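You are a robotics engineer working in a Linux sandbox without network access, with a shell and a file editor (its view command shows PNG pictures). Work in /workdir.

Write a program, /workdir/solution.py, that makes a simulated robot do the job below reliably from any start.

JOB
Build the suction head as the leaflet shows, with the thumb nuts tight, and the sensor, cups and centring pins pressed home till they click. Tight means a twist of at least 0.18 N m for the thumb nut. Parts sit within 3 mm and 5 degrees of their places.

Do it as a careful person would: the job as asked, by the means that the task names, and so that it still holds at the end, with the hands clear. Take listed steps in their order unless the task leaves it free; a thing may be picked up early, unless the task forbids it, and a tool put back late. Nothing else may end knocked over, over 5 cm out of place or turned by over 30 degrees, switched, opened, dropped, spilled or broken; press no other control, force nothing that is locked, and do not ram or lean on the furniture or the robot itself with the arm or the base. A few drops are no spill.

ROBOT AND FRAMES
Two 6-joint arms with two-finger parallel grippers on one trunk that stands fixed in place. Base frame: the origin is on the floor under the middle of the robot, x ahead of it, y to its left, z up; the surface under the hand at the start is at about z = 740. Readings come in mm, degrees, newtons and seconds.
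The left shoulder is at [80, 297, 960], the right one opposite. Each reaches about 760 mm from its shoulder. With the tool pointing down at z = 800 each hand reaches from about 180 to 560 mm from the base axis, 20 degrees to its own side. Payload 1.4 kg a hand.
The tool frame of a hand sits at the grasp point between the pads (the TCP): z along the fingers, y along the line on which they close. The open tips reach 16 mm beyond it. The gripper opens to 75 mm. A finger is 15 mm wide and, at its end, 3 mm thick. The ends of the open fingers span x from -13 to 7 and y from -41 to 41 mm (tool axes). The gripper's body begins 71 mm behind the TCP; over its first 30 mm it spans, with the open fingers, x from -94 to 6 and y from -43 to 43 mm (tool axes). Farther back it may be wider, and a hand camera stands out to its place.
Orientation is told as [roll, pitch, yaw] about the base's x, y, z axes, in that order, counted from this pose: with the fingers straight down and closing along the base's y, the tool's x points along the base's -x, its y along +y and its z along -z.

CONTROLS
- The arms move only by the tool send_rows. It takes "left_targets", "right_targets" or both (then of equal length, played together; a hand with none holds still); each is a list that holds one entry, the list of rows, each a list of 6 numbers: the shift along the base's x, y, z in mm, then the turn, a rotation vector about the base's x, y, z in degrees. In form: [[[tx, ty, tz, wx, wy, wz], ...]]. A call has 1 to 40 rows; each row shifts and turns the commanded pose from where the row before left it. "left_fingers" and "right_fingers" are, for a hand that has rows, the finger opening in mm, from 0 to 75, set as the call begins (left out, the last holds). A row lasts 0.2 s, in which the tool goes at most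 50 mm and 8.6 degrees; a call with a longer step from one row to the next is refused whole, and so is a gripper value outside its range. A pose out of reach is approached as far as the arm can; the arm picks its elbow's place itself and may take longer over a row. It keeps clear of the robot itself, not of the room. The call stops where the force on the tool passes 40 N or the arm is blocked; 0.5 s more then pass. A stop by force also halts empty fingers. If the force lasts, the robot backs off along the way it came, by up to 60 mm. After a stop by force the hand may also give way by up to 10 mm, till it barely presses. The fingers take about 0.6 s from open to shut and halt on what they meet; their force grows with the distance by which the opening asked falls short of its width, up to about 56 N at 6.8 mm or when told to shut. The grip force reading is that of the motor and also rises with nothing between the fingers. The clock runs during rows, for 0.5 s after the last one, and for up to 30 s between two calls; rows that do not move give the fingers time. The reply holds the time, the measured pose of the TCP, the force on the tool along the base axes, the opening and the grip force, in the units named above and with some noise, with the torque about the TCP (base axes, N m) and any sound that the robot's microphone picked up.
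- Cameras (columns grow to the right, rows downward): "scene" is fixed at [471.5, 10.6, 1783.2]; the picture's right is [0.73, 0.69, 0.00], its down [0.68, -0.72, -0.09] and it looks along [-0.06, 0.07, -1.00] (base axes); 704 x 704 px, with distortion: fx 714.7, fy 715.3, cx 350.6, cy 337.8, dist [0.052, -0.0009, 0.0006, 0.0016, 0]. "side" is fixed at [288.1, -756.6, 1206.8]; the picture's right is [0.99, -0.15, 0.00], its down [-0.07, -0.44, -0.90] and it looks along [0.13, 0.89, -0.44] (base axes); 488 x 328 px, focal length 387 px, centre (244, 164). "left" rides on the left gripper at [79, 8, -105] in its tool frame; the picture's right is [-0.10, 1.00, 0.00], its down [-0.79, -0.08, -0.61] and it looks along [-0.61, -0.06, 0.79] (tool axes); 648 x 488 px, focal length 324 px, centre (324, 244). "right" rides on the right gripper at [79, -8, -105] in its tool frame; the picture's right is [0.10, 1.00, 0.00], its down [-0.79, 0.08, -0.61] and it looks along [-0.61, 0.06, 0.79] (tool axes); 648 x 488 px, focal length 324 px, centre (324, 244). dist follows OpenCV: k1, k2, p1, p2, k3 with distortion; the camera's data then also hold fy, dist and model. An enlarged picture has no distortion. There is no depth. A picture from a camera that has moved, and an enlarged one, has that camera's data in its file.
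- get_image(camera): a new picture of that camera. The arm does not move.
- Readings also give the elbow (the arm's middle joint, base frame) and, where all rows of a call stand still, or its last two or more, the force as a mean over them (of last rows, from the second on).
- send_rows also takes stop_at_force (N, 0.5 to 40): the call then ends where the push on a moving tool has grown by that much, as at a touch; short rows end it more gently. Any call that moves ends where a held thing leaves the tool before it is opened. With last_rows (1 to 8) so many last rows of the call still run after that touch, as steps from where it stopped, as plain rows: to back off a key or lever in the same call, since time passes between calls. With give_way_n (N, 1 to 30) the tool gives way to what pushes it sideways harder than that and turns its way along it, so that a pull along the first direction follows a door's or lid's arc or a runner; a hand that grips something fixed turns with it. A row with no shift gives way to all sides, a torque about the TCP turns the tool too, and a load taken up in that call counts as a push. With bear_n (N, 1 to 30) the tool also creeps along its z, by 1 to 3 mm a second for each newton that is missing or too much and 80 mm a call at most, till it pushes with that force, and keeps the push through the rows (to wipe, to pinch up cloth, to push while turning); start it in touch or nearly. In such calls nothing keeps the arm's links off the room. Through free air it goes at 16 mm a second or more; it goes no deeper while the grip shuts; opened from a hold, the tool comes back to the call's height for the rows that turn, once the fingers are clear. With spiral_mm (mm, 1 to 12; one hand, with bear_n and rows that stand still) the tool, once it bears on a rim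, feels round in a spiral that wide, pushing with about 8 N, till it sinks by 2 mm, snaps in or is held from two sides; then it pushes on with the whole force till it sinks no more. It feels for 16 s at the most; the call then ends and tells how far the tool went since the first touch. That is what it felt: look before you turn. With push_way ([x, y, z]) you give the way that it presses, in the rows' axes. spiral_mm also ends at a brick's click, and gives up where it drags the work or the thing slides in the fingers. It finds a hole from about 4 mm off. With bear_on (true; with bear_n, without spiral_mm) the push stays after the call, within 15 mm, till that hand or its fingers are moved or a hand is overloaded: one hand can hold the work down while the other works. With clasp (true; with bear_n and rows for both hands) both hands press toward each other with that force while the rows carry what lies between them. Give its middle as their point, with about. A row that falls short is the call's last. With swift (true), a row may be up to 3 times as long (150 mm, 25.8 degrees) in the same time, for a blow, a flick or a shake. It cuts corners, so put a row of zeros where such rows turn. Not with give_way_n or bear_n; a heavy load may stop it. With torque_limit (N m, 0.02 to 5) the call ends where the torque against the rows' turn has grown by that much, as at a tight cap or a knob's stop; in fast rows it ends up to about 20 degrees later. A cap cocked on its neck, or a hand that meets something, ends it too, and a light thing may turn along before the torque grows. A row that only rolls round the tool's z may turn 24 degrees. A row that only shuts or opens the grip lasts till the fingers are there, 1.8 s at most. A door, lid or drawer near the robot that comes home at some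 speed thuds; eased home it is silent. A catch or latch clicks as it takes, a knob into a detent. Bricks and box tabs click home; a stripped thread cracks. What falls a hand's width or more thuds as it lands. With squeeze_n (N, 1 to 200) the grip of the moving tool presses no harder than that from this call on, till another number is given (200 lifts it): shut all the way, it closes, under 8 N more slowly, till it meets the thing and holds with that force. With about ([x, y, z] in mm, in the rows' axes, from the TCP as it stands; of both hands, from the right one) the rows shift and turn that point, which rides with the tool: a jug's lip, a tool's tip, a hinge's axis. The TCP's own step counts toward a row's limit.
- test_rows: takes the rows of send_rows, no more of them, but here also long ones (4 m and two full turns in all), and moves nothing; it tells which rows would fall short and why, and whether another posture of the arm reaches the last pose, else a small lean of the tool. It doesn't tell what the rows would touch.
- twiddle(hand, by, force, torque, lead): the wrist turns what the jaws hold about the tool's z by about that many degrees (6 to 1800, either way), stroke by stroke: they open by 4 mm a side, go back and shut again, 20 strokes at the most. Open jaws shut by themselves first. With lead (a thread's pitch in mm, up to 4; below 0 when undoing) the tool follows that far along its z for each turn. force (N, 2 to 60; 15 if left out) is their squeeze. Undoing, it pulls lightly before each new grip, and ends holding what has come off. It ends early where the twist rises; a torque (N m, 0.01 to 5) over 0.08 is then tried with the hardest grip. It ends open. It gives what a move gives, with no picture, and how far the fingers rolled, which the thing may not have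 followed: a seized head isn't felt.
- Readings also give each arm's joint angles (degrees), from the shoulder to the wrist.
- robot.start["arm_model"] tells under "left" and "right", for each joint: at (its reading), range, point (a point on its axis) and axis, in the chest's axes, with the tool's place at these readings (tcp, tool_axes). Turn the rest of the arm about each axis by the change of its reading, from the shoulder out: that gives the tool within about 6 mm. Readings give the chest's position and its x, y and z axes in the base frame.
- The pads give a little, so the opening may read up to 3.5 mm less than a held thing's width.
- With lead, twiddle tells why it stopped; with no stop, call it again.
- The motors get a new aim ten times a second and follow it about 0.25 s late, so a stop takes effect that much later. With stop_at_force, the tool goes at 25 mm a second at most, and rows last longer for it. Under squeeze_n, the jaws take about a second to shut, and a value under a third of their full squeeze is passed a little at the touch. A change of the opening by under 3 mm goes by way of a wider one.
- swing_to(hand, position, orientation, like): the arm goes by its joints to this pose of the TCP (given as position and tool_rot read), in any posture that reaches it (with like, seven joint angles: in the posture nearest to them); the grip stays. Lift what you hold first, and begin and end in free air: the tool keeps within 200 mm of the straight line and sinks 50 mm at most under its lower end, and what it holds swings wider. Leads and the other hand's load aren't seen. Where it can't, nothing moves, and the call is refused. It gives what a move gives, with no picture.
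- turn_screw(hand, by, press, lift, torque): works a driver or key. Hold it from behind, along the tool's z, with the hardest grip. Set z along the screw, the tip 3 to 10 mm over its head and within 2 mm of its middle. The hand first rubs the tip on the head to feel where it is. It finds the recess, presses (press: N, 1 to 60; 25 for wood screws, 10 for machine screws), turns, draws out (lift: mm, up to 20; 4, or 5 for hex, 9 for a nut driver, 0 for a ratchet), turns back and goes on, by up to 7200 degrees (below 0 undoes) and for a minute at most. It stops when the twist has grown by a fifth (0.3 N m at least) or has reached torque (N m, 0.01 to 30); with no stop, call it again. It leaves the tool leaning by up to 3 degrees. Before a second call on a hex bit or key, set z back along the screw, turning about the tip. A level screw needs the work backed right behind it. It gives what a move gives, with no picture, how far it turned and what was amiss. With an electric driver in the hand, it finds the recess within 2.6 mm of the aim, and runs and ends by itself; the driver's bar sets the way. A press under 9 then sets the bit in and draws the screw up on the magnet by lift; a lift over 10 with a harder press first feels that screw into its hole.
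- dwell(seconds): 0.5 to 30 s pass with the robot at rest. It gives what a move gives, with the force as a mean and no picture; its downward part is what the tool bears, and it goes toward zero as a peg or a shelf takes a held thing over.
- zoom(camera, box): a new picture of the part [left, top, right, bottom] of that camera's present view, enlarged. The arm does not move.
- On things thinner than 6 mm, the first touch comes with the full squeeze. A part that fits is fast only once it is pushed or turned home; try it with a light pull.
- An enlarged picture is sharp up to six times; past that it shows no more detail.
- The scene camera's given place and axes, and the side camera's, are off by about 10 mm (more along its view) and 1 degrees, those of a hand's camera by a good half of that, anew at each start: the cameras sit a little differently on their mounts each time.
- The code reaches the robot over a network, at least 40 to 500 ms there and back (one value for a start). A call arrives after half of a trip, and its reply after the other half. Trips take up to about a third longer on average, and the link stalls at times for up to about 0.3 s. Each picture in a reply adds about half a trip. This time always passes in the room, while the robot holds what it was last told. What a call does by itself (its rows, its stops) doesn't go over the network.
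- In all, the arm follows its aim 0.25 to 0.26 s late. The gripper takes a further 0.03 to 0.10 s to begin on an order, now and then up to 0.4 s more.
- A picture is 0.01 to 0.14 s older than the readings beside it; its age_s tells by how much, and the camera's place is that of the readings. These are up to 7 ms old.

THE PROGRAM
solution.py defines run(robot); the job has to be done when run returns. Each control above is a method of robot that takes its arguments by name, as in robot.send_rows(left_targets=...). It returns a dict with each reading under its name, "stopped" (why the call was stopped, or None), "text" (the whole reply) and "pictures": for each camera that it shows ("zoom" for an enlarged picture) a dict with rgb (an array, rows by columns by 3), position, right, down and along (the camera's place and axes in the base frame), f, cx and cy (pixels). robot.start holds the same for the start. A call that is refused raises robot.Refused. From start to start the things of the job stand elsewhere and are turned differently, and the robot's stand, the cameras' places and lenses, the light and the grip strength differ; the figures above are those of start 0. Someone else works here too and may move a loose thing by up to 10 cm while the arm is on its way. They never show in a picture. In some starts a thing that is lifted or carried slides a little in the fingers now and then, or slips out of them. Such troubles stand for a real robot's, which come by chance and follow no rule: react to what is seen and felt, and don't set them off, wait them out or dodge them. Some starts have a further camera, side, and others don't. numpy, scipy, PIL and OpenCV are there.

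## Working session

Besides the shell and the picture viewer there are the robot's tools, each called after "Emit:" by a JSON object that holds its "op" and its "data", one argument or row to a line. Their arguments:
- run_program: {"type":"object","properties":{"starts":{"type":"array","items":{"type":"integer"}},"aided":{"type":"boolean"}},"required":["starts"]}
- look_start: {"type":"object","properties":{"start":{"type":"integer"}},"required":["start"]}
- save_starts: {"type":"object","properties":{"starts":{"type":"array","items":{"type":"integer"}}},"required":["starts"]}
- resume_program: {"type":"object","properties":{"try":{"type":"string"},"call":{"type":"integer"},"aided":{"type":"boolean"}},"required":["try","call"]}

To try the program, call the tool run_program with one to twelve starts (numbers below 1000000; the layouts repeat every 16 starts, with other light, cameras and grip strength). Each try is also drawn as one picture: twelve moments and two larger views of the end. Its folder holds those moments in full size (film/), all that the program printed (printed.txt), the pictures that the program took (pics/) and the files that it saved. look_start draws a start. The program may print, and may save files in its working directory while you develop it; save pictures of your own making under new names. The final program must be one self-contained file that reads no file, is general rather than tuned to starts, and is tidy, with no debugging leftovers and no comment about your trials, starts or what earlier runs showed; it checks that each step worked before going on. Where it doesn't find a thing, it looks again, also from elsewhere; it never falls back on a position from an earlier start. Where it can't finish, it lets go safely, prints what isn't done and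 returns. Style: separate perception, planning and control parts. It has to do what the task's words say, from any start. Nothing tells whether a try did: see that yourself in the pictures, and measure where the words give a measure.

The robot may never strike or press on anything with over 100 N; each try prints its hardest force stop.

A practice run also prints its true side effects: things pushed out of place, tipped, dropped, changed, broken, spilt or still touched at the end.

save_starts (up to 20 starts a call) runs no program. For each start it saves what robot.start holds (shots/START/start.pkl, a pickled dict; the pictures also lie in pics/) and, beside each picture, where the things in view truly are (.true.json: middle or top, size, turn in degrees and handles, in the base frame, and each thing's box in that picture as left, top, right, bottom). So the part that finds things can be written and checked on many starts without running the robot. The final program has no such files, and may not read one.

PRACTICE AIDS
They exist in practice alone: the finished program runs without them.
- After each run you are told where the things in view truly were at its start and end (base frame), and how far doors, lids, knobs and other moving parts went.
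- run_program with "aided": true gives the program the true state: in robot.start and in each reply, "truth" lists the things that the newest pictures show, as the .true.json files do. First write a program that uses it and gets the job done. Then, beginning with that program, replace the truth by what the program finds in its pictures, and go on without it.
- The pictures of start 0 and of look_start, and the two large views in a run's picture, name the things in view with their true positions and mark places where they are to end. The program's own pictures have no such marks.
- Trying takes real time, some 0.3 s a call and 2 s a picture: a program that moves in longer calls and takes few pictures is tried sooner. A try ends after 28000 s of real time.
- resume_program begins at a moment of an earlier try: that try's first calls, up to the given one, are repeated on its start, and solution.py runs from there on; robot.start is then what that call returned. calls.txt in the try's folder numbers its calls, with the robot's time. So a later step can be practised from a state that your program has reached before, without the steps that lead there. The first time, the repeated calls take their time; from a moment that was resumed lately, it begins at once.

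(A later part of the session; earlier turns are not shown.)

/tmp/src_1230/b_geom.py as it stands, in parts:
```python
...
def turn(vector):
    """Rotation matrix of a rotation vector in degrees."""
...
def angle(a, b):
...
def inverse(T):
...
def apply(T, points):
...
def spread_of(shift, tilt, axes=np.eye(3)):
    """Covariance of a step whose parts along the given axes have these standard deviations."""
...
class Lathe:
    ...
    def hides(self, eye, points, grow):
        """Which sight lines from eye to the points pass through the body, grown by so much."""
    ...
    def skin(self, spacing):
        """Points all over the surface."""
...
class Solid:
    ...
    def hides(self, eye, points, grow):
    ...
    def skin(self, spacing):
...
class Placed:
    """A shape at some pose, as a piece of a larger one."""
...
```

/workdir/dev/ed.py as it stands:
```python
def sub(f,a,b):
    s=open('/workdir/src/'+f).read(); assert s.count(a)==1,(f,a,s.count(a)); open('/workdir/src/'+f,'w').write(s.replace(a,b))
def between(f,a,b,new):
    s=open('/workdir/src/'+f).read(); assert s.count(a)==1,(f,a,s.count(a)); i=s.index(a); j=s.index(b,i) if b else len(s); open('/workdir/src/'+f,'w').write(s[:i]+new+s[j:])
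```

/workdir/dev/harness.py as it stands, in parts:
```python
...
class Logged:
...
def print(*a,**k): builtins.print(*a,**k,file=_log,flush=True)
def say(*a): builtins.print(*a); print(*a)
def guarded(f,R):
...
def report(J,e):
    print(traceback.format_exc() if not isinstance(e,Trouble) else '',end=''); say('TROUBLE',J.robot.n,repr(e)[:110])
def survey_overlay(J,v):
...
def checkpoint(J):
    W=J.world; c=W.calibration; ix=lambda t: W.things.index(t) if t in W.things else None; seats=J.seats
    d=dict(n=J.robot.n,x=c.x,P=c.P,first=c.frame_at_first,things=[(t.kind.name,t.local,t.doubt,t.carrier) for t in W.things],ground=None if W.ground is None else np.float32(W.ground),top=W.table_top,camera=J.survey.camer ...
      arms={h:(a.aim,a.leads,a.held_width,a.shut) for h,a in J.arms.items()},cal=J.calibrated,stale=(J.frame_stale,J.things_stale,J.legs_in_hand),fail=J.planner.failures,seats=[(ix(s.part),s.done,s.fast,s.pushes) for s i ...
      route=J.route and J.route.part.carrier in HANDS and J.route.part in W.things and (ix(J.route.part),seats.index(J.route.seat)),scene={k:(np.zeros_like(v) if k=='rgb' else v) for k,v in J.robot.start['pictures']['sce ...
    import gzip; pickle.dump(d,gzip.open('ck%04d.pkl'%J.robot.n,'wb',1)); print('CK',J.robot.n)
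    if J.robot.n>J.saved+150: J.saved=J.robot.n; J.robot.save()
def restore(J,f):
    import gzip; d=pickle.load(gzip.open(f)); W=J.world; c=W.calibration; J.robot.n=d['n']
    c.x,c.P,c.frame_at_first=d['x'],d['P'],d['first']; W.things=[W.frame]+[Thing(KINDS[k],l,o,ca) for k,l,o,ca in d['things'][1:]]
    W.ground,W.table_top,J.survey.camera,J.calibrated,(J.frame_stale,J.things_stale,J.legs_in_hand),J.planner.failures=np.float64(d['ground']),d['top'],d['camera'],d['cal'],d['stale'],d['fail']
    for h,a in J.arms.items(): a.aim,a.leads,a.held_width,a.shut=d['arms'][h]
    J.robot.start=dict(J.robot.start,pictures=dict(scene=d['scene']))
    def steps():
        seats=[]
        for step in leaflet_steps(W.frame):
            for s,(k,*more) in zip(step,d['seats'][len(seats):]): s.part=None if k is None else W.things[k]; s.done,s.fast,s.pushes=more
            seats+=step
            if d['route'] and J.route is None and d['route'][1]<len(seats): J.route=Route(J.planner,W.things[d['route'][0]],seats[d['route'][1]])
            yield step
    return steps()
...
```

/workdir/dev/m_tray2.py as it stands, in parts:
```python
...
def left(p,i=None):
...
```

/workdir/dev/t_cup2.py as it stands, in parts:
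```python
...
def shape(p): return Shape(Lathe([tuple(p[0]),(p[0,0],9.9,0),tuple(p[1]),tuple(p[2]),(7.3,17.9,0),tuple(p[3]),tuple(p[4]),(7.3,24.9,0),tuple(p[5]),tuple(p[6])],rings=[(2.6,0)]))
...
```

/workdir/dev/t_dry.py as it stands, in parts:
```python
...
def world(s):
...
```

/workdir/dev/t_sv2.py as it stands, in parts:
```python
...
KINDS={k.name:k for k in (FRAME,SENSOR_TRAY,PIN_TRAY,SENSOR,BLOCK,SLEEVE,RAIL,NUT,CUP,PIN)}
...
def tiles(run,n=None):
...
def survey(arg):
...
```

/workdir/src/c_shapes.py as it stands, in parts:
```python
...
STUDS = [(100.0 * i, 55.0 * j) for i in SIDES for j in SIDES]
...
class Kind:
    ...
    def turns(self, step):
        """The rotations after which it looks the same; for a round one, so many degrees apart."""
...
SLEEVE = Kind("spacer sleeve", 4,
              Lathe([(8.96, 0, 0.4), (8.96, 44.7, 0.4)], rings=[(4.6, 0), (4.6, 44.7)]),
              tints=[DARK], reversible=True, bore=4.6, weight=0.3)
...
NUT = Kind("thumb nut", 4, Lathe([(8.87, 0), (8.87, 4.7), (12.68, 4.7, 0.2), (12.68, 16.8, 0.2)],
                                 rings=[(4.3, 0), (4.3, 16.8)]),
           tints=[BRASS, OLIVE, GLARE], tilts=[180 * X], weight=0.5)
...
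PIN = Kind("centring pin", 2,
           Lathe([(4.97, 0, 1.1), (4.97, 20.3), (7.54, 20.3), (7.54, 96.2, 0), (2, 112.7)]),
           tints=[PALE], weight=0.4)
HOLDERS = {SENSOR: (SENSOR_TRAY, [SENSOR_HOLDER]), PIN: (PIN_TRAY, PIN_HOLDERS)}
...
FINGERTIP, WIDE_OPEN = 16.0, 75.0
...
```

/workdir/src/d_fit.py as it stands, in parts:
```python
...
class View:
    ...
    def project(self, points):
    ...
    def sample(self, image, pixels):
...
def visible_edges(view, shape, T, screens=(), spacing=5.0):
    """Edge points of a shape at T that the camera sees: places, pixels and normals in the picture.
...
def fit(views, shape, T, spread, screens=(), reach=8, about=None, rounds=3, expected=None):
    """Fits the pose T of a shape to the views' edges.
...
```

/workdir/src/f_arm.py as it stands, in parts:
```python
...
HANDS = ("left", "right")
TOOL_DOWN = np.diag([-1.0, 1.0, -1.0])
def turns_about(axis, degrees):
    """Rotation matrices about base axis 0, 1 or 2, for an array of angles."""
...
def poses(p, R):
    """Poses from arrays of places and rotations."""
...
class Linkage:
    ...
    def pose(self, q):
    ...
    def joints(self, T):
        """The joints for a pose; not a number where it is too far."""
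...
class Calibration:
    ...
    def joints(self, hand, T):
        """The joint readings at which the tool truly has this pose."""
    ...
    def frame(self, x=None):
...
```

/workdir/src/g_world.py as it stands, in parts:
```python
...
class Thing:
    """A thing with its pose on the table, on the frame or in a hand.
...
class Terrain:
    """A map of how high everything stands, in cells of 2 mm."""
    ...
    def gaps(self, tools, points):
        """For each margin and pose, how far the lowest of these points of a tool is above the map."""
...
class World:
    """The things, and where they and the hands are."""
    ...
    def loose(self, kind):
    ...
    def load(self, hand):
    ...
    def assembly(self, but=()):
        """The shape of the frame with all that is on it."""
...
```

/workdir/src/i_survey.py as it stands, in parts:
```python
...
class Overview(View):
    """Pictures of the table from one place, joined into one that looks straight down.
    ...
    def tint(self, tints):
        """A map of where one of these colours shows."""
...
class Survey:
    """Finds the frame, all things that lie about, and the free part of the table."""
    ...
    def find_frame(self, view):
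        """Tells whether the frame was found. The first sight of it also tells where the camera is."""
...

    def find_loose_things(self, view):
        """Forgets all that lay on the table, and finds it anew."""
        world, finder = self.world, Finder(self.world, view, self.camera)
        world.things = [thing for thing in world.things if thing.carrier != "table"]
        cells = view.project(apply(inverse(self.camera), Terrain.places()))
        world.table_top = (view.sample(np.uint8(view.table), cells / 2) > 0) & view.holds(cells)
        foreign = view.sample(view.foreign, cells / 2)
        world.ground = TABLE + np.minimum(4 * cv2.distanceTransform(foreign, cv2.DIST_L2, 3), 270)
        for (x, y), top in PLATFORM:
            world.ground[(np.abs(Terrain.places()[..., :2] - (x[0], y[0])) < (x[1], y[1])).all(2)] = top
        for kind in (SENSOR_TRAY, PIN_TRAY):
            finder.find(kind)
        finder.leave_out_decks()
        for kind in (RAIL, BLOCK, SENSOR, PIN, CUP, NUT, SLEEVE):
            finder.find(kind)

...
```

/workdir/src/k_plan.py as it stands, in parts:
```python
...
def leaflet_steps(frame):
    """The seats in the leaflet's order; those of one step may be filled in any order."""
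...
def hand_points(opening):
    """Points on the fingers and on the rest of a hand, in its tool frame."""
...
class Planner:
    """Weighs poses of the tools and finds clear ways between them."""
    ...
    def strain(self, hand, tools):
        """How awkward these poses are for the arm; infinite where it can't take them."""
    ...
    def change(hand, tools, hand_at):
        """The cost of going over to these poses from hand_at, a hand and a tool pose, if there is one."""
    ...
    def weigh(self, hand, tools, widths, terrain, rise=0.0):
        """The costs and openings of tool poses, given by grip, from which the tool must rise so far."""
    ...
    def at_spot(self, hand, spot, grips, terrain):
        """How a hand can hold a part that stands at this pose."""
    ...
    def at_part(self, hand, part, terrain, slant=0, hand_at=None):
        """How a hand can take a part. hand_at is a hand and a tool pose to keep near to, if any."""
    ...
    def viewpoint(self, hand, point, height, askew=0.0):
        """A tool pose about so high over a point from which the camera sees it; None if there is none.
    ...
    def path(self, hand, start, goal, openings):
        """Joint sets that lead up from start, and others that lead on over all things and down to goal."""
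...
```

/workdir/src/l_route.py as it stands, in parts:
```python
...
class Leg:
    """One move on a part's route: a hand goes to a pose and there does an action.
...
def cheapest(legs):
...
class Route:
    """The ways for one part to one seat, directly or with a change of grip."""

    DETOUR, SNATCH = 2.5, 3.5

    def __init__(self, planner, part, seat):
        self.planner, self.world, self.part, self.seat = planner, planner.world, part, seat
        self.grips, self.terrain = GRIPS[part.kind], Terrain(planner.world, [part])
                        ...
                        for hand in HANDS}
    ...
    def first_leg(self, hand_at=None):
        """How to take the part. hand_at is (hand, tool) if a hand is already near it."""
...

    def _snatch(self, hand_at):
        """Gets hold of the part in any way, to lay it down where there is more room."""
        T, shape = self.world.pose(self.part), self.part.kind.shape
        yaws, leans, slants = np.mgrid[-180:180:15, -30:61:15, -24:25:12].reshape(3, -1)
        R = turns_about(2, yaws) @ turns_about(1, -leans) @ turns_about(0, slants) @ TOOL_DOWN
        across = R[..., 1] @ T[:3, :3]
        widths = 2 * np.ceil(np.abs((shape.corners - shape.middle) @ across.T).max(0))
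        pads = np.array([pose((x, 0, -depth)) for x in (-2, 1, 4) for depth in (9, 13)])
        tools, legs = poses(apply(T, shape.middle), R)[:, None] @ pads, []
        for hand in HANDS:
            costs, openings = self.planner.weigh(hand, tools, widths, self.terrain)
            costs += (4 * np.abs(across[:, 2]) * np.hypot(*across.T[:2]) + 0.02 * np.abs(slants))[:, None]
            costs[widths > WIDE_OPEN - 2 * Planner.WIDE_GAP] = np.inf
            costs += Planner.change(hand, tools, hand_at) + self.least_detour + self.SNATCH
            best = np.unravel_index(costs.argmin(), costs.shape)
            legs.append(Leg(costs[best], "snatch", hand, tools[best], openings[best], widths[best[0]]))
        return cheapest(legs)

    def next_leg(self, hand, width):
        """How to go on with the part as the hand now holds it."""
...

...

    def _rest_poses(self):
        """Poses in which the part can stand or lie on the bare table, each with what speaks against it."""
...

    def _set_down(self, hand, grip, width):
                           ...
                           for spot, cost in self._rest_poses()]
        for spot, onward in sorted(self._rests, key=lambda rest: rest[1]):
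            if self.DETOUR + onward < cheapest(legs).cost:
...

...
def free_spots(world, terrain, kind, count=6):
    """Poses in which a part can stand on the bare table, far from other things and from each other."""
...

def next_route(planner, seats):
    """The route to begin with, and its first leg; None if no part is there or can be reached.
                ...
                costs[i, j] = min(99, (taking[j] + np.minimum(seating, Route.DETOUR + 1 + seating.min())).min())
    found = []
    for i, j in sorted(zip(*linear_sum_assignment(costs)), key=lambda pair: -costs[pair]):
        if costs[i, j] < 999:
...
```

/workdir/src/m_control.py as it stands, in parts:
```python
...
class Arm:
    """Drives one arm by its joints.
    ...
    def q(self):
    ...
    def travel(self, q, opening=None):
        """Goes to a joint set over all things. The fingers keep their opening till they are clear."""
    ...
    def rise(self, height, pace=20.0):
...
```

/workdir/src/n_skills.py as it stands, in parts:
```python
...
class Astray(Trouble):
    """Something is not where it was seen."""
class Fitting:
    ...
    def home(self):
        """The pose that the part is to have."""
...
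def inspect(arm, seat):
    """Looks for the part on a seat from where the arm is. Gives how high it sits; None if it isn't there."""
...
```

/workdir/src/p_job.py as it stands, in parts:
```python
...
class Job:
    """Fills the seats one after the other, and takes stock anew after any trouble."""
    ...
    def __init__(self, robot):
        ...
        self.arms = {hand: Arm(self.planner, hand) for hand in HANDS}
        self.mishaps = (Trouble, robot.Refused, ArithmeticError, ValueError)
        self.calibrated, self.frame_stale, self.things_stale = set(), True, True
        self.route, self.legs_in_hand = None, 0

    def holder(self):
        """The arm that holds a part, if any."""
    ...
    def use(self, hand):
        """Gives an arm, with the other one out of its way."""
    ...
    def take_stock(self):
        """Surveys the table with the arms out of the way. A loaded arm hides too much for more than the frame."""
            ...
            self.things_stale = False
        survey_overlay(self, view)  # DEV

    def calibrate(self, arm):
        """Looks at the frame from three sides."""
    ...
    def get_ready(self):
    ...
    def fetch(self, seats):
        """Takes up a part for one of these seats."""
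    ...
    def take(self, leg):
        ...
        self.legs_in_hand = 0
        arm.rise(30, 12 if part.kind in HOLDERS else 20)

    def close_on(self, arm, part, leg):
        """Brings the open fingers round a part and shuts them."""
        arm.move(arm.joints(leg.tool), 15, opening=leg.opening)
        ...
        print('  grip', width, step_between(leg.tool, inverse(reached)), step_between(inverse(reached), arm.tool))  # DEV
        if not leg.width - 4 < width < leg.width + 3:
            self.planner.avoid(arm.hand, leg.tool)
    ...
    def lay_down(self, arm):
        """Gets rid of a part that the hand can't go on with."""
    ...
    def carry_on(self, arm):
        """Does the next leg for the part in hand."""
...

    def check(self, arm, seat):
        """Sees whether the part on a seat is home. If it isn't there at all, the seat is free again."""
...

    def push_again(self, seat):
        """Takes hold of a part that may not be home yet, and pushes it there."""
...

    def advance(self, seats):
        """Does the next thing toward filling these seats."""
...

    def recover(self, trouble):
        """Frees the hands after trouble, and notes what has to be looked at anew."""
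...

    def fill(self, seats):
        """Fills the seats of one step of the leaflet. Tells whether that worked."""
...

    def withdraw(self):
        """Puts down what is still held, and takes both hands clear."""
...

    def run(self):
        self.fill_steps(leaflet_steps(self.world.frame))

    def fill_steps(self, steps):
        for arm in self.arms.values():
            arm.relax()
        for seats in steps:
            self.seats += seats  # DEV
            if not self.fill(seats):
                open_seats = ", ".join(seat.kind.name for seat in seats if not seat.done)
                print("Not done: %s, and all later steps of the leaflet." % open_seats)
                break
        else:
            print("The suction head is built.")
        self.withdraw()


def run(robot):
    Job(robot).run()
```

```bash
cd /workdir/dev && cat > t_det.py <<'E'
from t_dry import *
def detail(s,kind):
    W=world(s); P=Planner(W)
    for seats in leaflet_steps(W.frame):
        if seats[0].kind is kind: break
        for x in seats: q=W.loose(x.kind)[0]; q.carrier='frame'; q.local=x.base.local@x.local; x.part=q
    for p in W.loose(kind):
        if angle(p.local[:3,2],Z)<20: continue
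        print(s,kind.name,p.local[:3,3],p.local[:3,2].round(2).tolist())
        for x in seats[:4]:
            r=Route(P,p,x); Route.SNATCH=99; t=time.time(); leg=r.first_leg(); t=time.time()-t; Route.SNATCH=3.5; sn=r._snatch(None)
            tk=[round(float(min(P.at_part(h,p,r.terrain,sl).costs.min() for h in HANDS)),1) for sl in (0,12,-12,24,-24)]
            rests=sorted((round(float(c),1),round(angle(T[:3,2],Z))) for T,c in r._rests or [])
            print('   seat',x.local[:2,3],'leg',leg.action,round(leg.cost,1),leg.slant,'%.0fs'%t,'snatch',round(sn.cost-r.least_detour-3.5,1),'take',tk,'rests',rests[:1],[a for a in rests if a[1]>45][:2])
for a in sys.argv[1:]:
    s,k=a.split(':'); detail(int(s),globals()[k])
E
(python3 t_det.py 4:SLEEVE 7:NUT > /tmp/a.txt &  python3 t_det.py 11:NUT 12:SLEEVE 5:SLEEVE > /tmp/b.txt; wait); cat /tmp/a.txt /tmp/b.txt
```

```text
4 spacer sleeve [392.5 478.9 748.9] [0.0, -1.0, -0.01]
   seat [-100.  -55.] leg take 1.0 0 0s snatch 0.0 take [0.0, 0.8, 0.7, 1.7, 1.7] rests [] []
   seat [-100.   55.] leg take 4.2 0 5s snatch 0.0 take [0.0, 0.8, 0.7, 1.7, 1.7] rests [(0.2, 0)] [(9.3, 90), (9.3, 90)]
   seat [100. -55.] leg take 3.2 0 1s snatch 0.0 take [0.0, 0.8, 0.7, 1.7, 1.7] rests [] []
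   seat [100.  55.] leg take 1.4 0 0s snatch 0.0 take [0.0, 0.8, 0.7, 1.7, 1.7] rests [] []
4 spacer sleeve [501.9 482.  748.6] [0.0, -1.0, -0.0]
   seat [-100.  -55.] leg take 3.4 24 0s snatch 0.2 take [0.1, 0.7, 0.6, 1.4, 1.1] rests [] []
   seat [-100.   55.] leg take 6.6 24 5s snatch 0.2 take [0.1, 0.7, 0.6, 1.4, 1.1] rests [(0.2, 0)] [(9.3, 90), (9.3, 90)]
   seat [100. -55.] leg take 4.2 -24 5s snatch 0.2 take [0.1, 0.7, 0.6, 1.4, 1.1] rests [(0.2, 0)] [(1.9, 90), (1.9, 90)]
   seat [100.  55.] leg take 3.8 24 1s snatch 0.2 take [0.1, 0.7, 0.6, 1.4, 1.1] rests [] []
7 thumb nut [708.4 275.  742.8] [0.38, 0.05, 0.92]
   seat [-100.  -55.] leg take 3.7 -24 0s snatch 2.9 take [inf, inf, 4.1, 3.5, 2.5] rests [] []
   seat [-100.   55.] leg take 7.1 -24 0s snatch 2.9 take [inf, inf, 4.1, 3.5, 2.5] rests [] []
   seat [100. -55.] leg take 4.3 -24 0s snatch 2.9 take [inf, inf, 4.1, 3.5, 2.5] rests [] []
   seat [100.  55.] leg snatch 105.2 0 6s snatch 2.9 take [inf, inf, 4.1, 3.5, 2.5] rests [(0.8, 0)] [(2.3, 90), (2.5, 90)]
7 thumb nut [542.9 162.6 744.3] [0.07, -0.52, 0.85]
   seat [-100.  -55.] leg take 1.9 0 0s snatch 2.4 take [0.9, 0.9, 1.1, 1.3, 1.5] rests [] []
   seat [-100.   55.] leg take 2.4 0 0s snatch 2.4 take [0.9, 0.9, 1.1, 1.3, 1.5] rests [] []
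   seat [100. -55.] leg take 2.5 12 1s snatch 2.4 take [0.9, 0.9, 1.1, 1.3, 1.5] rests [] []
   seat [100.  55.] leg take 3.1 12 1s snatch 2.4 take [0.9, 0.9, 1.1, 1.3, 1.5] rests [] []
11 thumb nut [420.2 170.7 760.1] [0.04, -0.7, -0.71]
   seat [-100.  -55.] leg take 6.2 -24 7s snatch 1.2 take [5.6, 1.1, 1.4, 3.0, 1.1] rests [(0.2, 0)] [(1.6, 90), (1.7, 90)]
   seat [-100.   55.] leg snatch 103.5 0 6s snatch 1.2 take [5.6, 1.1, 1.4, 3.0, 1.1] rests [(0.8, 0)] [(inf, 90), (inf, 90)]
   seat [100. -55.] leg take 5.4 -24 6s snatch 1.2 take [5.6, 1.1, 1.4, 3.0, 1.1] rests [(0.2, 0)] [(1.6, 90), (1.7, 90)]
   seat [100.  55.] leg take 6.0 -24 6s snatch 1.2 take [5.6, 1.1, 1.4, 3.0, 1.1] rests [(1.0, 0)] [(2.2, 90), (2.2, 90)]
11 thumb nut [469.6 172.2 760.2] [0.03, -0.72, -0.7]
   seat [-100.  -55.] leg take 13.8 -24 5s snatch inf take [inf, inf, inf, inf, 8.7] rests [(0.2, 0)] [(1.6, 90), (1.7, 90)]
   seat [-100.   55.] leg None inf 0 5s snatch inf take [inf, inf, inf, inf, 8.7] rests [(0.8, 0)] [(inf, 90), (inf, 90)]
   seat [100. -55.] leg take 13.0 -24 3s snatch inf take [inf, inf, inf, inf, 8.7] rests [(0.2, 0)] [(1.6, 90), (1.7, 90)]
   seat [100.  55.] leg take 13.6 -24 2s snatch inf take [inf, inf, inf, inf, 8.7] rests [(1.0, 0)] [(2.2, 90), (2.2, 90)]
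12 spacer sleeve [427.8 242.3 748.3] [-0.01, -1.0, 0.02]
   seat [-100.  -55.] leg take 10.9 -24 2s snatch 3.6 take [4.9, inf, inf, inf, 6.4] rests [(0.1, 0)] [(3.2, 90), (3.2, 90)]
   seat [-100.   55.] leg take 11.0 -24 2s snatch 3.6 take [4.9, inf, inf, inf, 6.4] rests [(0.1, 0)] [(4.8, 90), (4.8, 90)]
   seat [100. -55.] leg take 11.1 -24 2s snatch 3.6 take [4.9, inf, inf, inf, 6.4] rests [(0.1, 0)] [(2.0, 90), (2.0, 90)]
   seat [100.  55.] leg take 11.1 -24 2s snatch 3.6 take [4.9, inf, inf, inf, 6.4] rests [(0.3, 0)] [(1.9, 90), (1.9, 90)]
5 spacer sleeve [594.3 330.8 748.8] [1.0, -0.02, -0.0]
   seat [-100.  -55.] leg take 5.9 0 2s snatch 0.9 take [1.5, 2.0, 2.4, 3.8, 2.7] rests [(0.1, 0)] [(1.3, 90), (1.3, 90)]
   seat [-100.   55.] leg take 6.1 0 2s snatch 0.9 take [1.5, 2.0, 2.4, 3.8, 2.7] rests [(0.2, 0)] [(2.5, 90), (2.5, 90)]
   seat [100. -55.] leg take 5.6 0 2s snatch 0.9 take [1.5, 2.0, 2.4, 3.8, 2.7] rests [(0.1, 0)] [(1.5, 90), (1.5, 90)]
   seat [100.  55.] leg take 5.8 0 2s snatch 0.9 take [1.5, 2.0, 2.4, 3.8, 2.7] rests [(0.3, 0)] [(1.9, 90), (1.9, 90)]
```

```bash
cd /workdir/dev && cat > t_hem2.py <<'E'
from t_dry import *
for s,kind,xy,upto in ((11,NUT,(471,164),0),(11,NUT,(471,164),3),(12,SLEEVE,(428,242),1)):
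    W=world(s); P=Planner(W); p=min(W.loose(kind),key=lambda t:np.linalg.norm(t.local[:2,3]-xy))
    for seats in itertools.islice(leaflet_steps(W.frame),upto):
        for x in seats: q=W.loose(x.kind)[0]; q.carrier='frame'; q.local=x.base.local@x.local; x.part=q
    if s==11: W.things.remove(min(W.loose(kind),key=lambda t:np.linalg.norm(t.local[:2,3]-(420,170))))
    print(s,upto,'part',apply(p.local,kind.shape.middle),'pins',[t.local[:2,3] for t in W.loose(PIN)],'studs',apply(W.calibration.frame(),[(*a,0) for a in STUDS])[:,:2].tolist().__repr__()[:0],apply(W.calibration.frame(),[(*a,0) for a in STUDS])[:,:2].round().tolist())
    te=Terrain(W,[p]); T,shape=p.local,kind.shape
    yaws, leans, slants = np.mgrid[-180:180:10, -40:71:10, -40:41:10].reshape(3, -1)
    R = turns_about(2, yaws) @ turns_about(1, -leans) @ turns_about(0, slants) @ TOOL_DOWN
    across = R[..., 1] @ T[:3, :3]; widths = 2 * np.ceil(np.abs((shape.corners - shape.middle) @ across.T).max(0))
    pp=[(x,0,-d) for x in (-6,-2,2,6) for d in (9,14,17)]; pads=np.array([pose(a) for a in pp])
    tools=poses(apply(T, shape.middle), R)[:, None] @ pads
    c,o=P.weigh('left',tools,widths,te)
    for k in np.argsort(c.min(1))[:7]:
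        j=c[k].argmin(); f,b=(te.gaps(tools[k,j][None],pts)[:,0] for pts in hand_points(o[k,j]))
        print('  ',yaws[k],leans[k],slants[k],pp[j],'w',widths[k],'ax %.2f'%across[k,2],'cost %.1f strain %.1f'%(c[k,j],P.strain('left',tools[k,j][None])[0]),f,b)
E
python3 t_hem2.py
```

```text
11 0 part [469.8 166.1 754.3] pins [array([471.2, 233.1]), array([470.8, 293. ])] studs  [[440.0, 134.0], [550.0, 134.0], [440.0, -66.0], [550.0, -66.0]]
   -40 10 -10 (-6, 0, -17) w 30.0 ax -0.39 cost 1.0 strain 0.0 [  5.    5.    5.  -28.2 -70.8] [ 25.   10.4   8.5  -6.7 -21.1]
   -100 20 -10 (6, 0, -17) w 30.0 ax 0.31 cost 1.3 strain 0.1 [  7.    3.9  -2.8 -17.1 -32.3] [ 47.5  33.9  12.1 -37.9 -42.3]
   -50 10 -10 (6, 0, -17) w 30.0 ax -0.30 cost 1.4 strain 0.0 [  5.1   5.1   1.5 -24.7 -70.7] [ 20.3   5.7   4.8  -4.9 -39.3]
   -30 10 -10 (-6, 0, -17) w 30.0 ax -0.47 cost 1.4 strain 0.0 [  4.4   4.4   2.1 -21.  -69.9] [ 12.2  10.3  10.3 -25.3 -55.5]
   -120 20 0 (-6, 0, -17) w 30.0 ax 0.38 cost 1.8 strain 0.2 [  2.6   1.2 -12.1 -18.6 -42.1] [  8.2   8.2   8.2   3.3 -14.4]
   20 10 0 (-6, 0, -17) w 30.0 ax -0.68 cost 2.0 strain 0.0 [  1.3   1.3 -16.4 -18.2 -47.7] [ 62.2  45.   44.1  -7.3 -43.5]
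   20 20 0 (-6, 0, -17) w 30.0 ax -0.68 cost 2.1 strain 0.0 [  1.2   1.2 -14.4 -18.3 -41.5] [ 55.5  25.1   6.9 -23.3 -36.1]
11 3 part [469.8 166.1 754.3] pins [array([471.2, 233.1]), array([470.8, 293. ])] studs  [[440.0, 134.0], [550.0, 134.0], [440.0, -66.0], [550.0, -66.0]]
   20 10 0 (-6, 0, -17) w 30.0 ax -0.68 cost 2.0 strain 0.0 [  1.3   1.3 -16.4 -18.2 -54.2] [ 13.8  13.8  13.8  -7.3 -43.5]
   -120 20 0 (-2, 0, -17) w 30.0 ax 0.38 cost 2.1 strain 0.2 [  4.1   1.2 -11.6 -34.7 -56.6] [  7.7   6.8   6.8  -4.8 -25.6]
   30 0 0 (-2, 0, -17) w 32.0 ax -0.63 cost 2.4 strain 0.0 [  1.3  -0.7 -18.5 -46.4 -66.8] [ 47.6  43.5  20.6 -40.7 -48. ]
   -110 20 0 (6, 0, -17) w 30.0 ax 0.27 cost 2.8 strain 0.1 [  8.9   3.8  -6.3 -26.5 -48.4] [ 19.1   9.9   1.7 -35.1 -42.5]
   -130 20 0 (-6, 0, -17) w 32.0 ax 0.48 cost 2.9 strain 0.8 [  1.2   1.2 -18.6 -27.9 -55.3] [ 18.4   8.2   5.9  -8.7 -33.4]
   -20 0 -20 (-2, 0, -17) w 30.0 ax -0.38 cost 3.0 strain 0.0 [  6.8   5.9 -51.9 -63.3 -82.9] [  7.6   2.6   1.6 -54.7 -67.6]
   20 0 0 (6, 0, -17) w 30.0 ax -0.68 cost 3.4 strain 0.0 [  1.3  -0.8  -9.6 -59.4 -59.4] [  2.6   2.6   2.6 -13.5 -46.2]
12 1 part [427.7 220.  748.7] pins [array([419.4, 339.3]), array([418.6, 279.4])] studs  [[341.0, 132.0], [449.0, 154.0], [381.0, -64.0], [489.0, -42.0]]
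   -70 20 10 (-6, 0, -14) w 36.0 ax -0.40 cost 0.6 strain 0.0 [  2.2   2.2   2.2  -1.2 -12.9] [ 28.   11.   11.    5.3 -27.3]
   -90 20 -20 (-6, 0, -17) w 24.0 ax 0.10 cost 0.9 strain 0.1 [2.4 2.4 2.4 2.4 2.4] [ 40.7  19.3  14.8   3.4 -42.2]
   -60 20 10 (-6, 0, -14) w 40.0 ax -0.55 cost 0.9 strain 0.0 [  1.9   1.9   1.9  -1.5 -15.7] [ 16.7  10.7  10.7  -1.6 -23.7]
   -70 10 10 (2, 0, -17) w 34.0 ax -0.37 cost 0.9 strain 0.0 [ 3.6  3.6  1.5  1.  -8. ] [42.5 15.2 15.2 -3.9 -9. ]
   -100 20 -10 (-2, 0, -17) w 28.0 ax 0.22 cost 1.0 strain 0.1 [  4.2   4.2   4.2   4.2 -14.9] [ 30.3  24.7   7.8 -11.2 -40.6]
   -10 40 10 (-6, 0, -17) w 48.0 ax -0.99 cost 1.0 strain 0.0 [  2.1   2.1   2.1 -57.2 -98.9] [  9.6   9.5   9.2 -35.6 -46.6]
   -40 20 10 (-2, 0, -17) w 48.0 ax -0.79 cost 1.0 strain 0.0 [  1.9   1.9   1.9 -40.2 -65.8] [ 48.1  11.   11.  -38.3 -49.3]
```

```bash
cd /workdir/dev && python3 - <<'E'
from ed import *
between('l_route.py','    def _snatch(self, hand_at):','    def next_leg(','''    def _snatch(self, hand_at):
        """Gets hold of the part in any way, to lay it down where there is more room."""
        T, shape = self.world.pose(self.part), self.part.kind.shape
        yaws, leans, slants = np.mgrid[-180:180:10, -20:61:10, -24:25:12].reshape(3, -1)
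        R = turns_about(2, yaws) @ turns_about(1, -leans) @ turns_about(0, slants) @ TOOL_DOWN
        across = R[..., 1] @ T[:3, :3]
        widths = 2 * np.ceil(np.abs((shape.corners - shape.middle) @ across.T).max(0))
        pads = np.array([(x, 0, -depth) for x in (-5, -1, 3) for depth in (10, 13, 16)], float)
        doubts = (3 * np.abs(across[:, 2]) * np.hypot(*across.T[:2]) + 0.02 * np.abs(slants)
                  + np.where(widths > WIDE_OPEN - 2 * Planner.WIDE_GAP, np.inf, 0))[:, None] - 0.15 * (10 + pads[:, 2])
        tools, legs = poses(apply(T, shape.middle), R)[:, None] @ poses(pads, np.eye(3)), []
        for hand in HANDS:
            costs, openings = self.planner.weigh(hand, tools, widths, self.terrain)
            costs += doubts + Planner.change(hand, tools, hand_at) + self.least_detour + self.SNATCH
            best = np.unravel_index(costs.argmin(), costs.shape)
            legs.append(Leg(costs[best], "snatch", hand, tools[best], openings[best], widths[best[0]]))
        return cheapest(legs)

''')
sub('l_route.py','DETOUR, SNATCH = 2.5, 3.5','DETOUR, SNATCH = 2.5, 5.0')
between('l_route.py','    def _rest_poses(self):','        for spot, onward in sorted(','''    def _find_rests(self):
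        """Poses in which the part can stand or lie on the bare table, and the cost of going on from each."""
        kind, finish, rests = self.part.kind, dict(self.seating), []
        spots = list(free_spots(self.world, self.terrain, kind))

        def holding(spot):
            return {hand: self.planner.at_spot(hand, spot, self.grips, self.terrain).costs for hand in HANDS}

        for spot in spots if kind not in HOLDERS else ():
            costs = holding(spot)
            rests.append((spot, min((costs[hand] + self.seating[hand]).min() for hand in HANDS)))
            for hand in HANDS:
                finish[hand] = np.minimum(finish[hand], costs[hand] + self.grips.costs + self.DETOUR + rests[-1][1])
        lying = pose(kind.shape.corners[:, 0].max() * Z, turn(90 * Y)) @ pose(-kind.shape.middle)
        for spot, yaw in itertools.product(spots[:3], () if kind.period else range(0, 360, 45)):
            spot = spot @ pose(R=turn(yaw * Z)) @ lying
            costs = holding(spot)
            rests.append((spot, self.ROLLING + min((costs[hand] + finish[hand]).min() for hand in HANDS)))
        return sorted(rests, key=lambda rest: rest[1])

    def _set_down(self, hand, grip, width):
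        """Puts the part on the table in a pose from which it is easier to go on."""
        kind, legs = self.part.kind, []
        if self._rests is None:
            self._rests = self._find_rests()
''')
sub('l_route.py','in sorted(self._rests, key=lambda rest: rest[1]):','in self._rests:')
sub('l_route.py','DETOUR, SNATCH = 2.5, 5.0','DETOUR, ROLLING, SNATCH = 2.5, 0.6, 5.0')
between('l_route.py','''    found = []
    for i, j in sorted(zip(*linear''',None,'''    turns = []
    for i, j in zip(*linear_sum_assignment(costs)):
        if costs[i, j] < 999:
            now = min(planner.at_part(hand, parts[j], Terrain(world, [parts[j]])).costs.min() for hand in HANDS)
            hindrance = min(now, 99) - min(taking[j].min(), 99)
            turns.append((hindrance if hindrance > 0.4 else 0, -costs[i, j], i, j))
    for _, _, i, j in sorted(turns):
        route, leg = easiest_route(planner, parts[j], [seat for seat in seats[i:] + seats[:i] if seat.kind is parts[j].kind])
        if leg.hand:
            return route, leg
    return None, None
''')
sub('l_route.py','def next_route(planner, seats):','''def easiest_route(planner, part, seats):
    """The route of a part to the first of these seats or, if that is a hard one, to the easiest."""
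    found = []
    for seat in seats:
        route = Route(planner, part, seat)
        leg = route.first_leg()
        excess = leg.cost - min(route.least_detour, 99) + Route.DETOUR
        found.append((excess + 0.5 * bool(found), route, leg))
        if excess < Route.DETOUR + 0.5 * len(found):
            break
    return min(found, key=lambda each: each[0])[1:]


def next_route(planner, seats):''')
sub('p_job.py','''        arm.rise(30, 12 if part.kind in HOLDERS else 20)
''','''        arm.rise(30, 12 if part.kind in HOLDERS else 20)
        if leg.action == "snatch":
            self.lay_down(arm)
''')
sub('p_job.py','''        if not leg.width - 4 < width < leg.width + 3:''','''        if not (8 if leg.action == "snatch" else leg.width - 4) < width < leg.width + 3:''')
E
(python3 t_dry.py 4 5 7 8 6 > /tmp/a.txt &  python3 t_dry.py 11 12 13 14 15 > /tmp/b.txt; wait); cat /tmp/a.txt /tmp/b.txt
```

```text
4 94s sl:l3.8~24 cu:l3.9(hand over)
5 58s sl:l5.6(hand over)
7 89s ra:l5.7 nu:l3.7~-24 nu:r2.5~12 nu:l2.5 cu:r4.3(hand over)
8 85s cu:r4.0(hand over)
6 27s bl:r2.3~-12 nu:l2.1
11 122s sl:l5.0(hand over) ra:r3.2 nu:l12.9(snatch) nu:l5.4(hand over)~-24
12 70s sl:l10.2(snatch)
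13 31s sl:r2.7~24 ra:l2.1 nu:l3.7
14 36s bl:r2.2
15 77s cu:r5.3(set down lying)
```

```bash
cd /workdir/dev && ls ../runs/020*/o*survey.jpg | awk -F/ '{print substr($3,10),substr($4,2,4)}' | awk '{a[$1]=a[$1]" "$2}END{for(k in a)print k,a[k]}' | cut -c1-120; cat > t_aud.py <<'E'
from t_sv2 import *
def measure(W,S,v,th):
    B=inverse(S.camera); T=B@W.pose(th); sc=[Placed(o.kind.shape,B@W.pose(o)) for o in W.things if o is not th and o.carrier=='frame']
    f=fit([v],th.kind.shape,T,spread_of(0.5,0.5),sc,3,rounds=1)
    pts=apply(T,th.kind.shape.skin(3.0)); pts=pts[~th.kind.shape.hides(inverse(T)[:3,3],th.kind.shape.skin(3.0))]; n0=len(pts)
    for s in sc:
        if len(pts): pts=pts[~s.hides(np.zeros(3),pts,0.8)]
    t=v.sample(v.tint(th.kind.tints),v.project(pts)/2).mean()/255 if len(pts) else 0
    return '%s %.2f/%.2f(%d)'%(th.kind.name.split()[-1][:2],f.support,t,100*len(pts)/n0)
for a in sys.argv[1:]:
    run,n=a.split(':'); n=int(n); W=World(None); S=Survey(W); v=Overview(tiles(run,n))
    ck=max(f for f in glob.glob(f'/workdir/runs/{run}/ck*.pkl') if int(f[-8:-4])<n); d=pickle.load(gzip.open(ck)); c=W.calibration
    c.x,c.P,c.frame_at_first,S.camera=d['x'],d['P'],d['first'],d['camera']; W.things+=[Thing(KINDS[k],l,o,ca) for k,l,o,ca in d['things'][1:] if ca=='frame']
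    S.find_frame(v); print(a,'PRESENT',' '.join(measure(W,S,v,th) for th in W.things[1:])); out=[]
    for seats in leaflet_steps(W.frame):
        for x in seats:
            L=(x.base.local@x.local) if x.base else None
            x.part=next((t for t in W.things[1:] if t.kind is x.kind and np.linalg.norm(t.local[:2,3]-L[:2,3])<8),None) if x.base else None
            if x.base and not x.part: out.append(measure(W,S,v,Thing(x.kind,L,None,'frame')))
    print('    ABSENT',' '.join(out))
E
```

```text
80  0013 0296
81  0013 0068 0173
82  0013 0270 0286 0295 0304 0313 0322 0331 0340 0349 0358 0367 0376 0385 0394 0403 0412 0421 0430 0439 0448 0457 0466 0
83  0013 0045
84  0012 0099
85  0013 0146
86  0013 0132 0145 0158 0171 0184 0201 0220 0233 0246 0266 0279 0292 0305 0323 0341 0354 0367 0380 0393 0406 0419 0432 0
87  0012 0214
88  0012 1250 1295 1303 1311 1319 1327 1335 1343 1351 1359 1367 1375 1383 1391 1399 1407 1415 1423 1431 1439 1447 1455 1
89  0013
```

```bash
cd /workdir/dev && python3 t_aud.py 020_start80:296 020_start81:173 020_start82:286 020_start85:146 020_start86:220 020_start87:214 020_start88:1250 020_start88:1311
```

```text
020_start80:296 PRESENT ra 0.88/0.68(98) ra 0.88/0.76(98) bl 0.87/0.47(95) se 0.86/0.71(78) sl 0.73/0.90(4) sl 0.97/0.80(18) sl 0.93/0.98(22) sl 0.86/0.74(6)
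    ABSENT nu 0.13/0.06(100) nu 0.16/0.00(100) nu 0.18/0.04(100) nu 0.17/0.00(100) cu 0.18/0.00(100) cu 0.15/0.00(100) cu 0.17/0.00(100) cu 0.19/0.00(95) cu 0.21/0.00(96) cu 0.20/0.00(100) pi 0.21/0.56(93) pi 0.10/0.30(91)
020_start81:173 PRESENT bl 0.10/0.00(95) se 0.86/0.62(79) sl 0.96/0.85(93) sl 0.80/0.83(96)
    ABSENT sl 0.03/0.00(96) sl 0.07/0.00(97) ra 0.09/0.00(99) ra 0.49/0.00(99) nu 0.21/0.33(100) nu 0.26/0.43(100) nu 0.17/0.00(100) nu 0.35/0.07(100) pi 0.05/0.09(97) pi 0.17/0.23(96)
020_start82:286 PRESENT ra 0.76/0.65(99) bl 0.87/0.54(97) se 0.86/0.54(78) sl 0.00/0.00(0) sl 0.88/0.79(96) sl 0.90/0.81(99) sl 0.00/0.00(0)
    ABSENT ra 0.16/0.00(99) nu 0.22/0.08(100) nu 0.12/0.00(100) nu 0.29/0.00(100) nu 0.16/0.00(100) cu 0.36/0.00(100) cu 0.30/0.00(100) cu 0.33/0.00(100) pi 0.16/0.14(91) pi 0.25/0.22(97)
020_start85:146 PRESENT bl 0.92/0.57(96) se 0.85/0.54(79)
    ABSENT sl 0.03/0.01(96) sl 0.09/0.00(97) sl 0.09/0.04(95) sl 0.01/0.00(96) ra 0.13/0.00(99) ra 0.48/0.00(99) nu 0.25/0.61(100) nu 0.27/0.61(100) nu 0.27/0.00(100) nu 0.35/0.00(100) pi 0.17/0.15(97) pi 0.17/0.19(97)
020_start86:220 PRESENT bl 0.83/0.44(95) se 0.85/0.67(79) sl 0.83/0.79(95)
    ABSENT sl 0.04/0.13(92) sl 0.06/0.06(93) sl 0.06/0.06(92) ra 0.09/0.00(99) ra 0.09/0.00(99) nu 0.10/0.50(100) nu 0.12/0.83(100) nu 0.23/0.12(100) nu 0.23/0.72(100) pi 0.15/0.53(94) pi 0.19/0.44(93)
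020_start87:214 PRESENT bl 0.79/0.40(95) se 0.68/0.59(79) sl 0.86/0.64(98) sl 0.88/0.82(97) sl 0.98/0.80(96) sl 0.94/0.83(91)
    ABSENT ra 0.14/0.00(99) ra 0.47/0.00(99) nu 0.21/0.17(100) nu 0.29/0.36(100) nu 0.13/0.47(100) nu 0.24/0.93(100) pi 0.15/0.70(94) pi 0.36/1.00(97)
020_start88:1250 PRESENT ra 0.90/0.70(63) ra 0.87/0.60(79) bl 0.80/0.48(95) se 0.85/0.75(78) cu 0.62/0.55(100) cu 0.67/0.50(100) cu 0.65/0.49(100) cu 0.56/0.37(100) nu 0.86/0.30(100) nu 0.73/0.23(100) nu 0.77/0.26(100) nu 0.72/0.33(100) sl 0.00/0.00(0) sl 0.51/0.57(16) sl 0.96/0.81(11) sl 0.29/0.00(1)
    ABSENT cu 0.18/0.13(100) cu 0.17/0.00(100) pi 0.20/0.35(93) pi 0.17/0.66(96)
020_start88:1311 PRESENT ra 0.89/0.82(63) ra 0.89/0.76(70) bl 0.73/0.53(95) se 0.84/0.78(78) cu 0.71/0.61(100) cu 0.66/0.56(100) cu 0.67/0.57(100) cu 0.46/0.49(100) nu 0.84/0.42(100) nu 0.76/0.37(100) nu 0.83/0.37(100) nu 0.65/0.50(100) sl 0.00/0.00(0) sl 0.95/0.76(16) sl 0.64/0.72(12) sl 0.00/0.00(0) cu 0.65/0.58(100)
    ABSENT cu 0.18/0.00(100) pi 0.18/0.40(93) pi 0.18/0.68(96)
```

```bash
cd /workdir/dev && python3 - <<'E'
from ed import *
sub('i_survey.py','''    def find_loose_things(self, view):''','''    def doubts(self, view, part):
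        """Whether a part on the frame should show in an overview, and does not."""
        world, back, shape = self.world, inverse(self.camera), part.kind.shape
        T = back @ world.pose(part)
        found = fit([view], shape, T, spread_of(0.5, 0.5), [Placed(world.assembly([part]), back @ world.pose(world.frame))],
                    3, rounds=1)
        return found.support < 0.5 and found.count > 0.6 * len(visible_edges(view, shape, T)[0])

    def find_loose_things(self, view):''')
sub('p_job.py','''        self.route, self.legs_in_hand = None, 0

    def holder(self):''','''        self.steps, self.audited = [], True
        self.route, self.legs_in_hand = None, 0

    def open_seats(self):
        """The seats that are not done, of the earliest step that has any."""
        return next(filter(None, ([seat for seat in seats if not seat.done] for seats in self.steps)), [])

    def holder(self):''')
sub('p_job.py','''        survey_overlay(self, view)  # DEV
''','''        survey_overlay(self, view)  # DEV
        return view
''')
between('p_job.py','    def check(self, arm, seat):','    def push_again(','''    def measure(self, arm, seat, near=True):
        """Gives how high the part on a seat sits. If it isn't there at all, the seat is free again."""
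        height = inspect(arm, seat) if near else None
        for askew in (0, 45, -45)[near:]:
            top = apply(self.world.pose(seat.base) @ seat.local, seat.kind.height * Z)
            tool = self.planner.viewpoint(arm.hand, top, 70, askew) if height is None else None
            if tool is not None:
                arm.travel(arm.joints(tool), WIDE_OPEN)
                height = inspect(arm, seat)
        if height is None:
            self.world.things.remove(seat.part)
            seat.part, seat.done = None, False
            raise Astray("the %s is not on its seat" % seat.kind.name)
        return height

    def check(self, arm, seat):
        """Sees whether the part on a seat is home."""
        height, self.audited = self.measure(arm, seat), False
        held = seat.fast or not seat.snap and seat.kind is not NUT
        seat.done = held and height < (3.5 if seat.fast else 1.8 if seat.pushes < 2 else 2.6)
        print('SEAT', seat.kind.name, round(height, 1), seat.done, arm.sounds, round(arm.body.readings['time_s']))  # DEV

    def audit(self):
        """Sees from above whether all that was mounted is still there, and from near by where it does not show."""
        view = self.take_stock()
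        for seat in [seat for seats in self.steps for seat in seats if self.survey.doubts(view, seat.part)]:
            arm = self.use(HANDS[int(self.world.pose(seat.part)[1, 3] < 0)])
            say('  doubt', seat.kind.name, self.robot.n)  # DEV
            if self.measure(arm, seat, near=False) > 4:
                seat.done = seat.fast = False
        self.audited = True

''')
between('p_job.py','    def advance(self, seats):','    def recover(','''    def advance(self):
        """Does the next thing toward filling the open seats."""
        self.get_ready()
        seats = self.open_seats()
        begun = next((seat for seat in seats if seat.part), None)
        if self.holder():
            self.carry_on(self.use(self.holder().hand))
        elif begun:
            (self.screw_down if begun.kind is NUT else self.push_again)(begun)
        elif seats:
            self.fetch(seats)
        else:
            self.audit()

''')
between('p_job.py','    def fill(self, seats):','    def withdraw(','''    def complete_steps(self):
        """Works till all seats of the steps so far are done and were seen so. Tells whether that worked."""
        fruitless, most, trouble = 0, 0, None
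        while fruitless < self.PATIENCE and (self.open_seats() or not self.audited):
            try:
                if trouble:
                    self.recover(trouble)
                checkpoint(self)  # DEV
                self.advance()
                trouble = None
            except self.mishaps as mishap:
                report(self, mishap)  # DEV
                trouble = mishap
            done = sum(seat.done for seats in self.steps for seat in seats)
            fruitless, most = (0, done) if done > most else (fruitless + 1, most)
        if trouble:
            print("Giving up:", trouble)
        return fruitless < self.PATIENCE

''')
between('p_job.py','    def run(self):','def run(robot)','''    def run(self):
        for arm in self.arms.values():
            arm.relax()
        for seats in leaflet_steps(self.world.frame):
            self.steps.append(seats)
            if not self.complete_steps():
                undone = ", ".join(seat.kind.name for seat in self.open_seats()) or "the last look"
                print("Not done: %s, and all later steps of the leaflet." % undone)
                break
        else:
            print("The suction head is built.")
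        self.withdraw()


''')
s=open('harness.py').read()
s=s.replace("seats=J.seats\n","seats=sum(J.steps,[])\n")
s=s.replace("stale=(J.frame_stale,J.things_stale,J.legs_in_hand)","stale=(J.frame_stale,J.things_stale,J.legs_in_hand),audited=J.audited,absences=[(k.name,p) for k,p in W.absences]")
s=s[:s.index("    def steps():")]+'''    J.audited=d.get('audited',True); W.absences=[(KINDS[k],p) for k,p in d.get('absences',())]
    real=leaflet_steps
    def steps(frame):
        seats=[]
        for k,step in enumerate(real(frame)):
            for s,(i,*more) in zip(step,d['seats'][len(seats):]): s.part=None if i is None else W.things[i]; s.done,s.fast,s.pushes=more
            seats+=step
            if d['route'] and J.route is None and d['route'][1]<len(seats): J.route=Route(J.planner,W.things[d['route'][0]],seats[d['route'][1]])
            if len(seats)<len(d['seats']): J.steps.append(step)
            elif k<=last: yield step
    globals()['leaflet_steps']=steps
Job.saved=0; Job.troubles=[]
def end(J): say('END',sum(s.done for s in sum(J.steps,[])),'of 20, t',J.world.body.readings['time_s'],'troubles',len(J.troubles))
def run(robot):
    R=Logged(robot); J=Job(R); guarded(J.run,R); end(J)
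def resume(robot,ck,last=9):
    R=Logged(robot); J=Job(R); restore(J,ck,last); real=Arm.relax; left=[2]
    def relax(a):
        if left[0]: left[0]-=1
        else: real(a)
    Arm.relax=relax
    guarded(J.run,R); end(J)
'''
s=s.replace("def restore(J,f):","def restore(J,f,last):")
s=s.replace("say('TROUBLE',J.robot.n,repr(e)[:110])","J.troubles.append(repr(e)); (say if J.troubles.count(repr(e))<4 else print)('TROUBLE',J.robot.n,repr(e)[:110])\n    if J.troubles.count(repr(e))>9 or J.world.body.readings['time_s']>4200: J.PATIENCE=0")
open('harness.py','w').write(s)
E
cd .. && ./b.sh harness && python3 dev/names.py; cat src/b_geom.py | sed -n '/class Shape/,$p'
```

```text
unused ['run', 'resume'] []
class Shape:
    """A rigid body made of pieces."""

    drawn = True

    def __init__(self, *pieces):
        self.pieces = pieces
        self.corners = np.vstack([piece.corners for piece in pieces])
        self.middle = (self.corners.min(0) + self.corners.max(0)) / 2
        self.radius = np.linalg.norm(self.corners - self.middle, axis=1).max()
        self._skins = {}

    def skin(self, spacing):
        """Points on the surface, about so far apart; the corners are among them."""
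        if spacing not in self._skins:
            points = np.vstack([piece.skin(spacing) for piece in self.pieces])
            points = points[self.distance(points) > -0.5]
            points = points[np.argsort(-np.linalg.norm(points - self.middle, axis=1))]
            _, first = np.unique((points / (0.8 * spacing)).round(), axis=0, return_index=True)
            self._skins[spacing] = points[first]
        return self._skins[spacing]

    def edges(self, eye, spacing):
        found = [piece.edges(eye, spacing) for piece in self.pieces if piece.drawn]
        return np.vstack([f[0] for f in found]), np.vstack([f[1] for f in found])

    def hides(self, eye, points, grow=-0.15):
        hidden = np.zeros(len(points), bool)
        d = points - eye
        t = np.clip(d @ (self.middle - eye) / (d * d).sum(1), 0, 1)
        near = np.linalg.norm(eye + d * t[:, None] - self.middle, axis=1) < self.radius + 3
        if near.any():
            hidden[near] = np.any([piece.hides(eye, points[near], grow) for piece in self.pieces], 0)
        return hidden

    def distance(self, points):
        return np.min([piece.distance(points) for piece in self.pieces], 0)
```

```bash
cd /workdir && python3 - <<'E'
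import sys; sys.path.insert(0,'dev')
from ed import *
sub('p_job.py','ArithmeticError, ValueError)','ArithmeticError, LookupError, ValueError, cv2.error)')
E
./b.sh harness && python3 dev/names.py
```

```text
unused ['run', 'resume'] []
```

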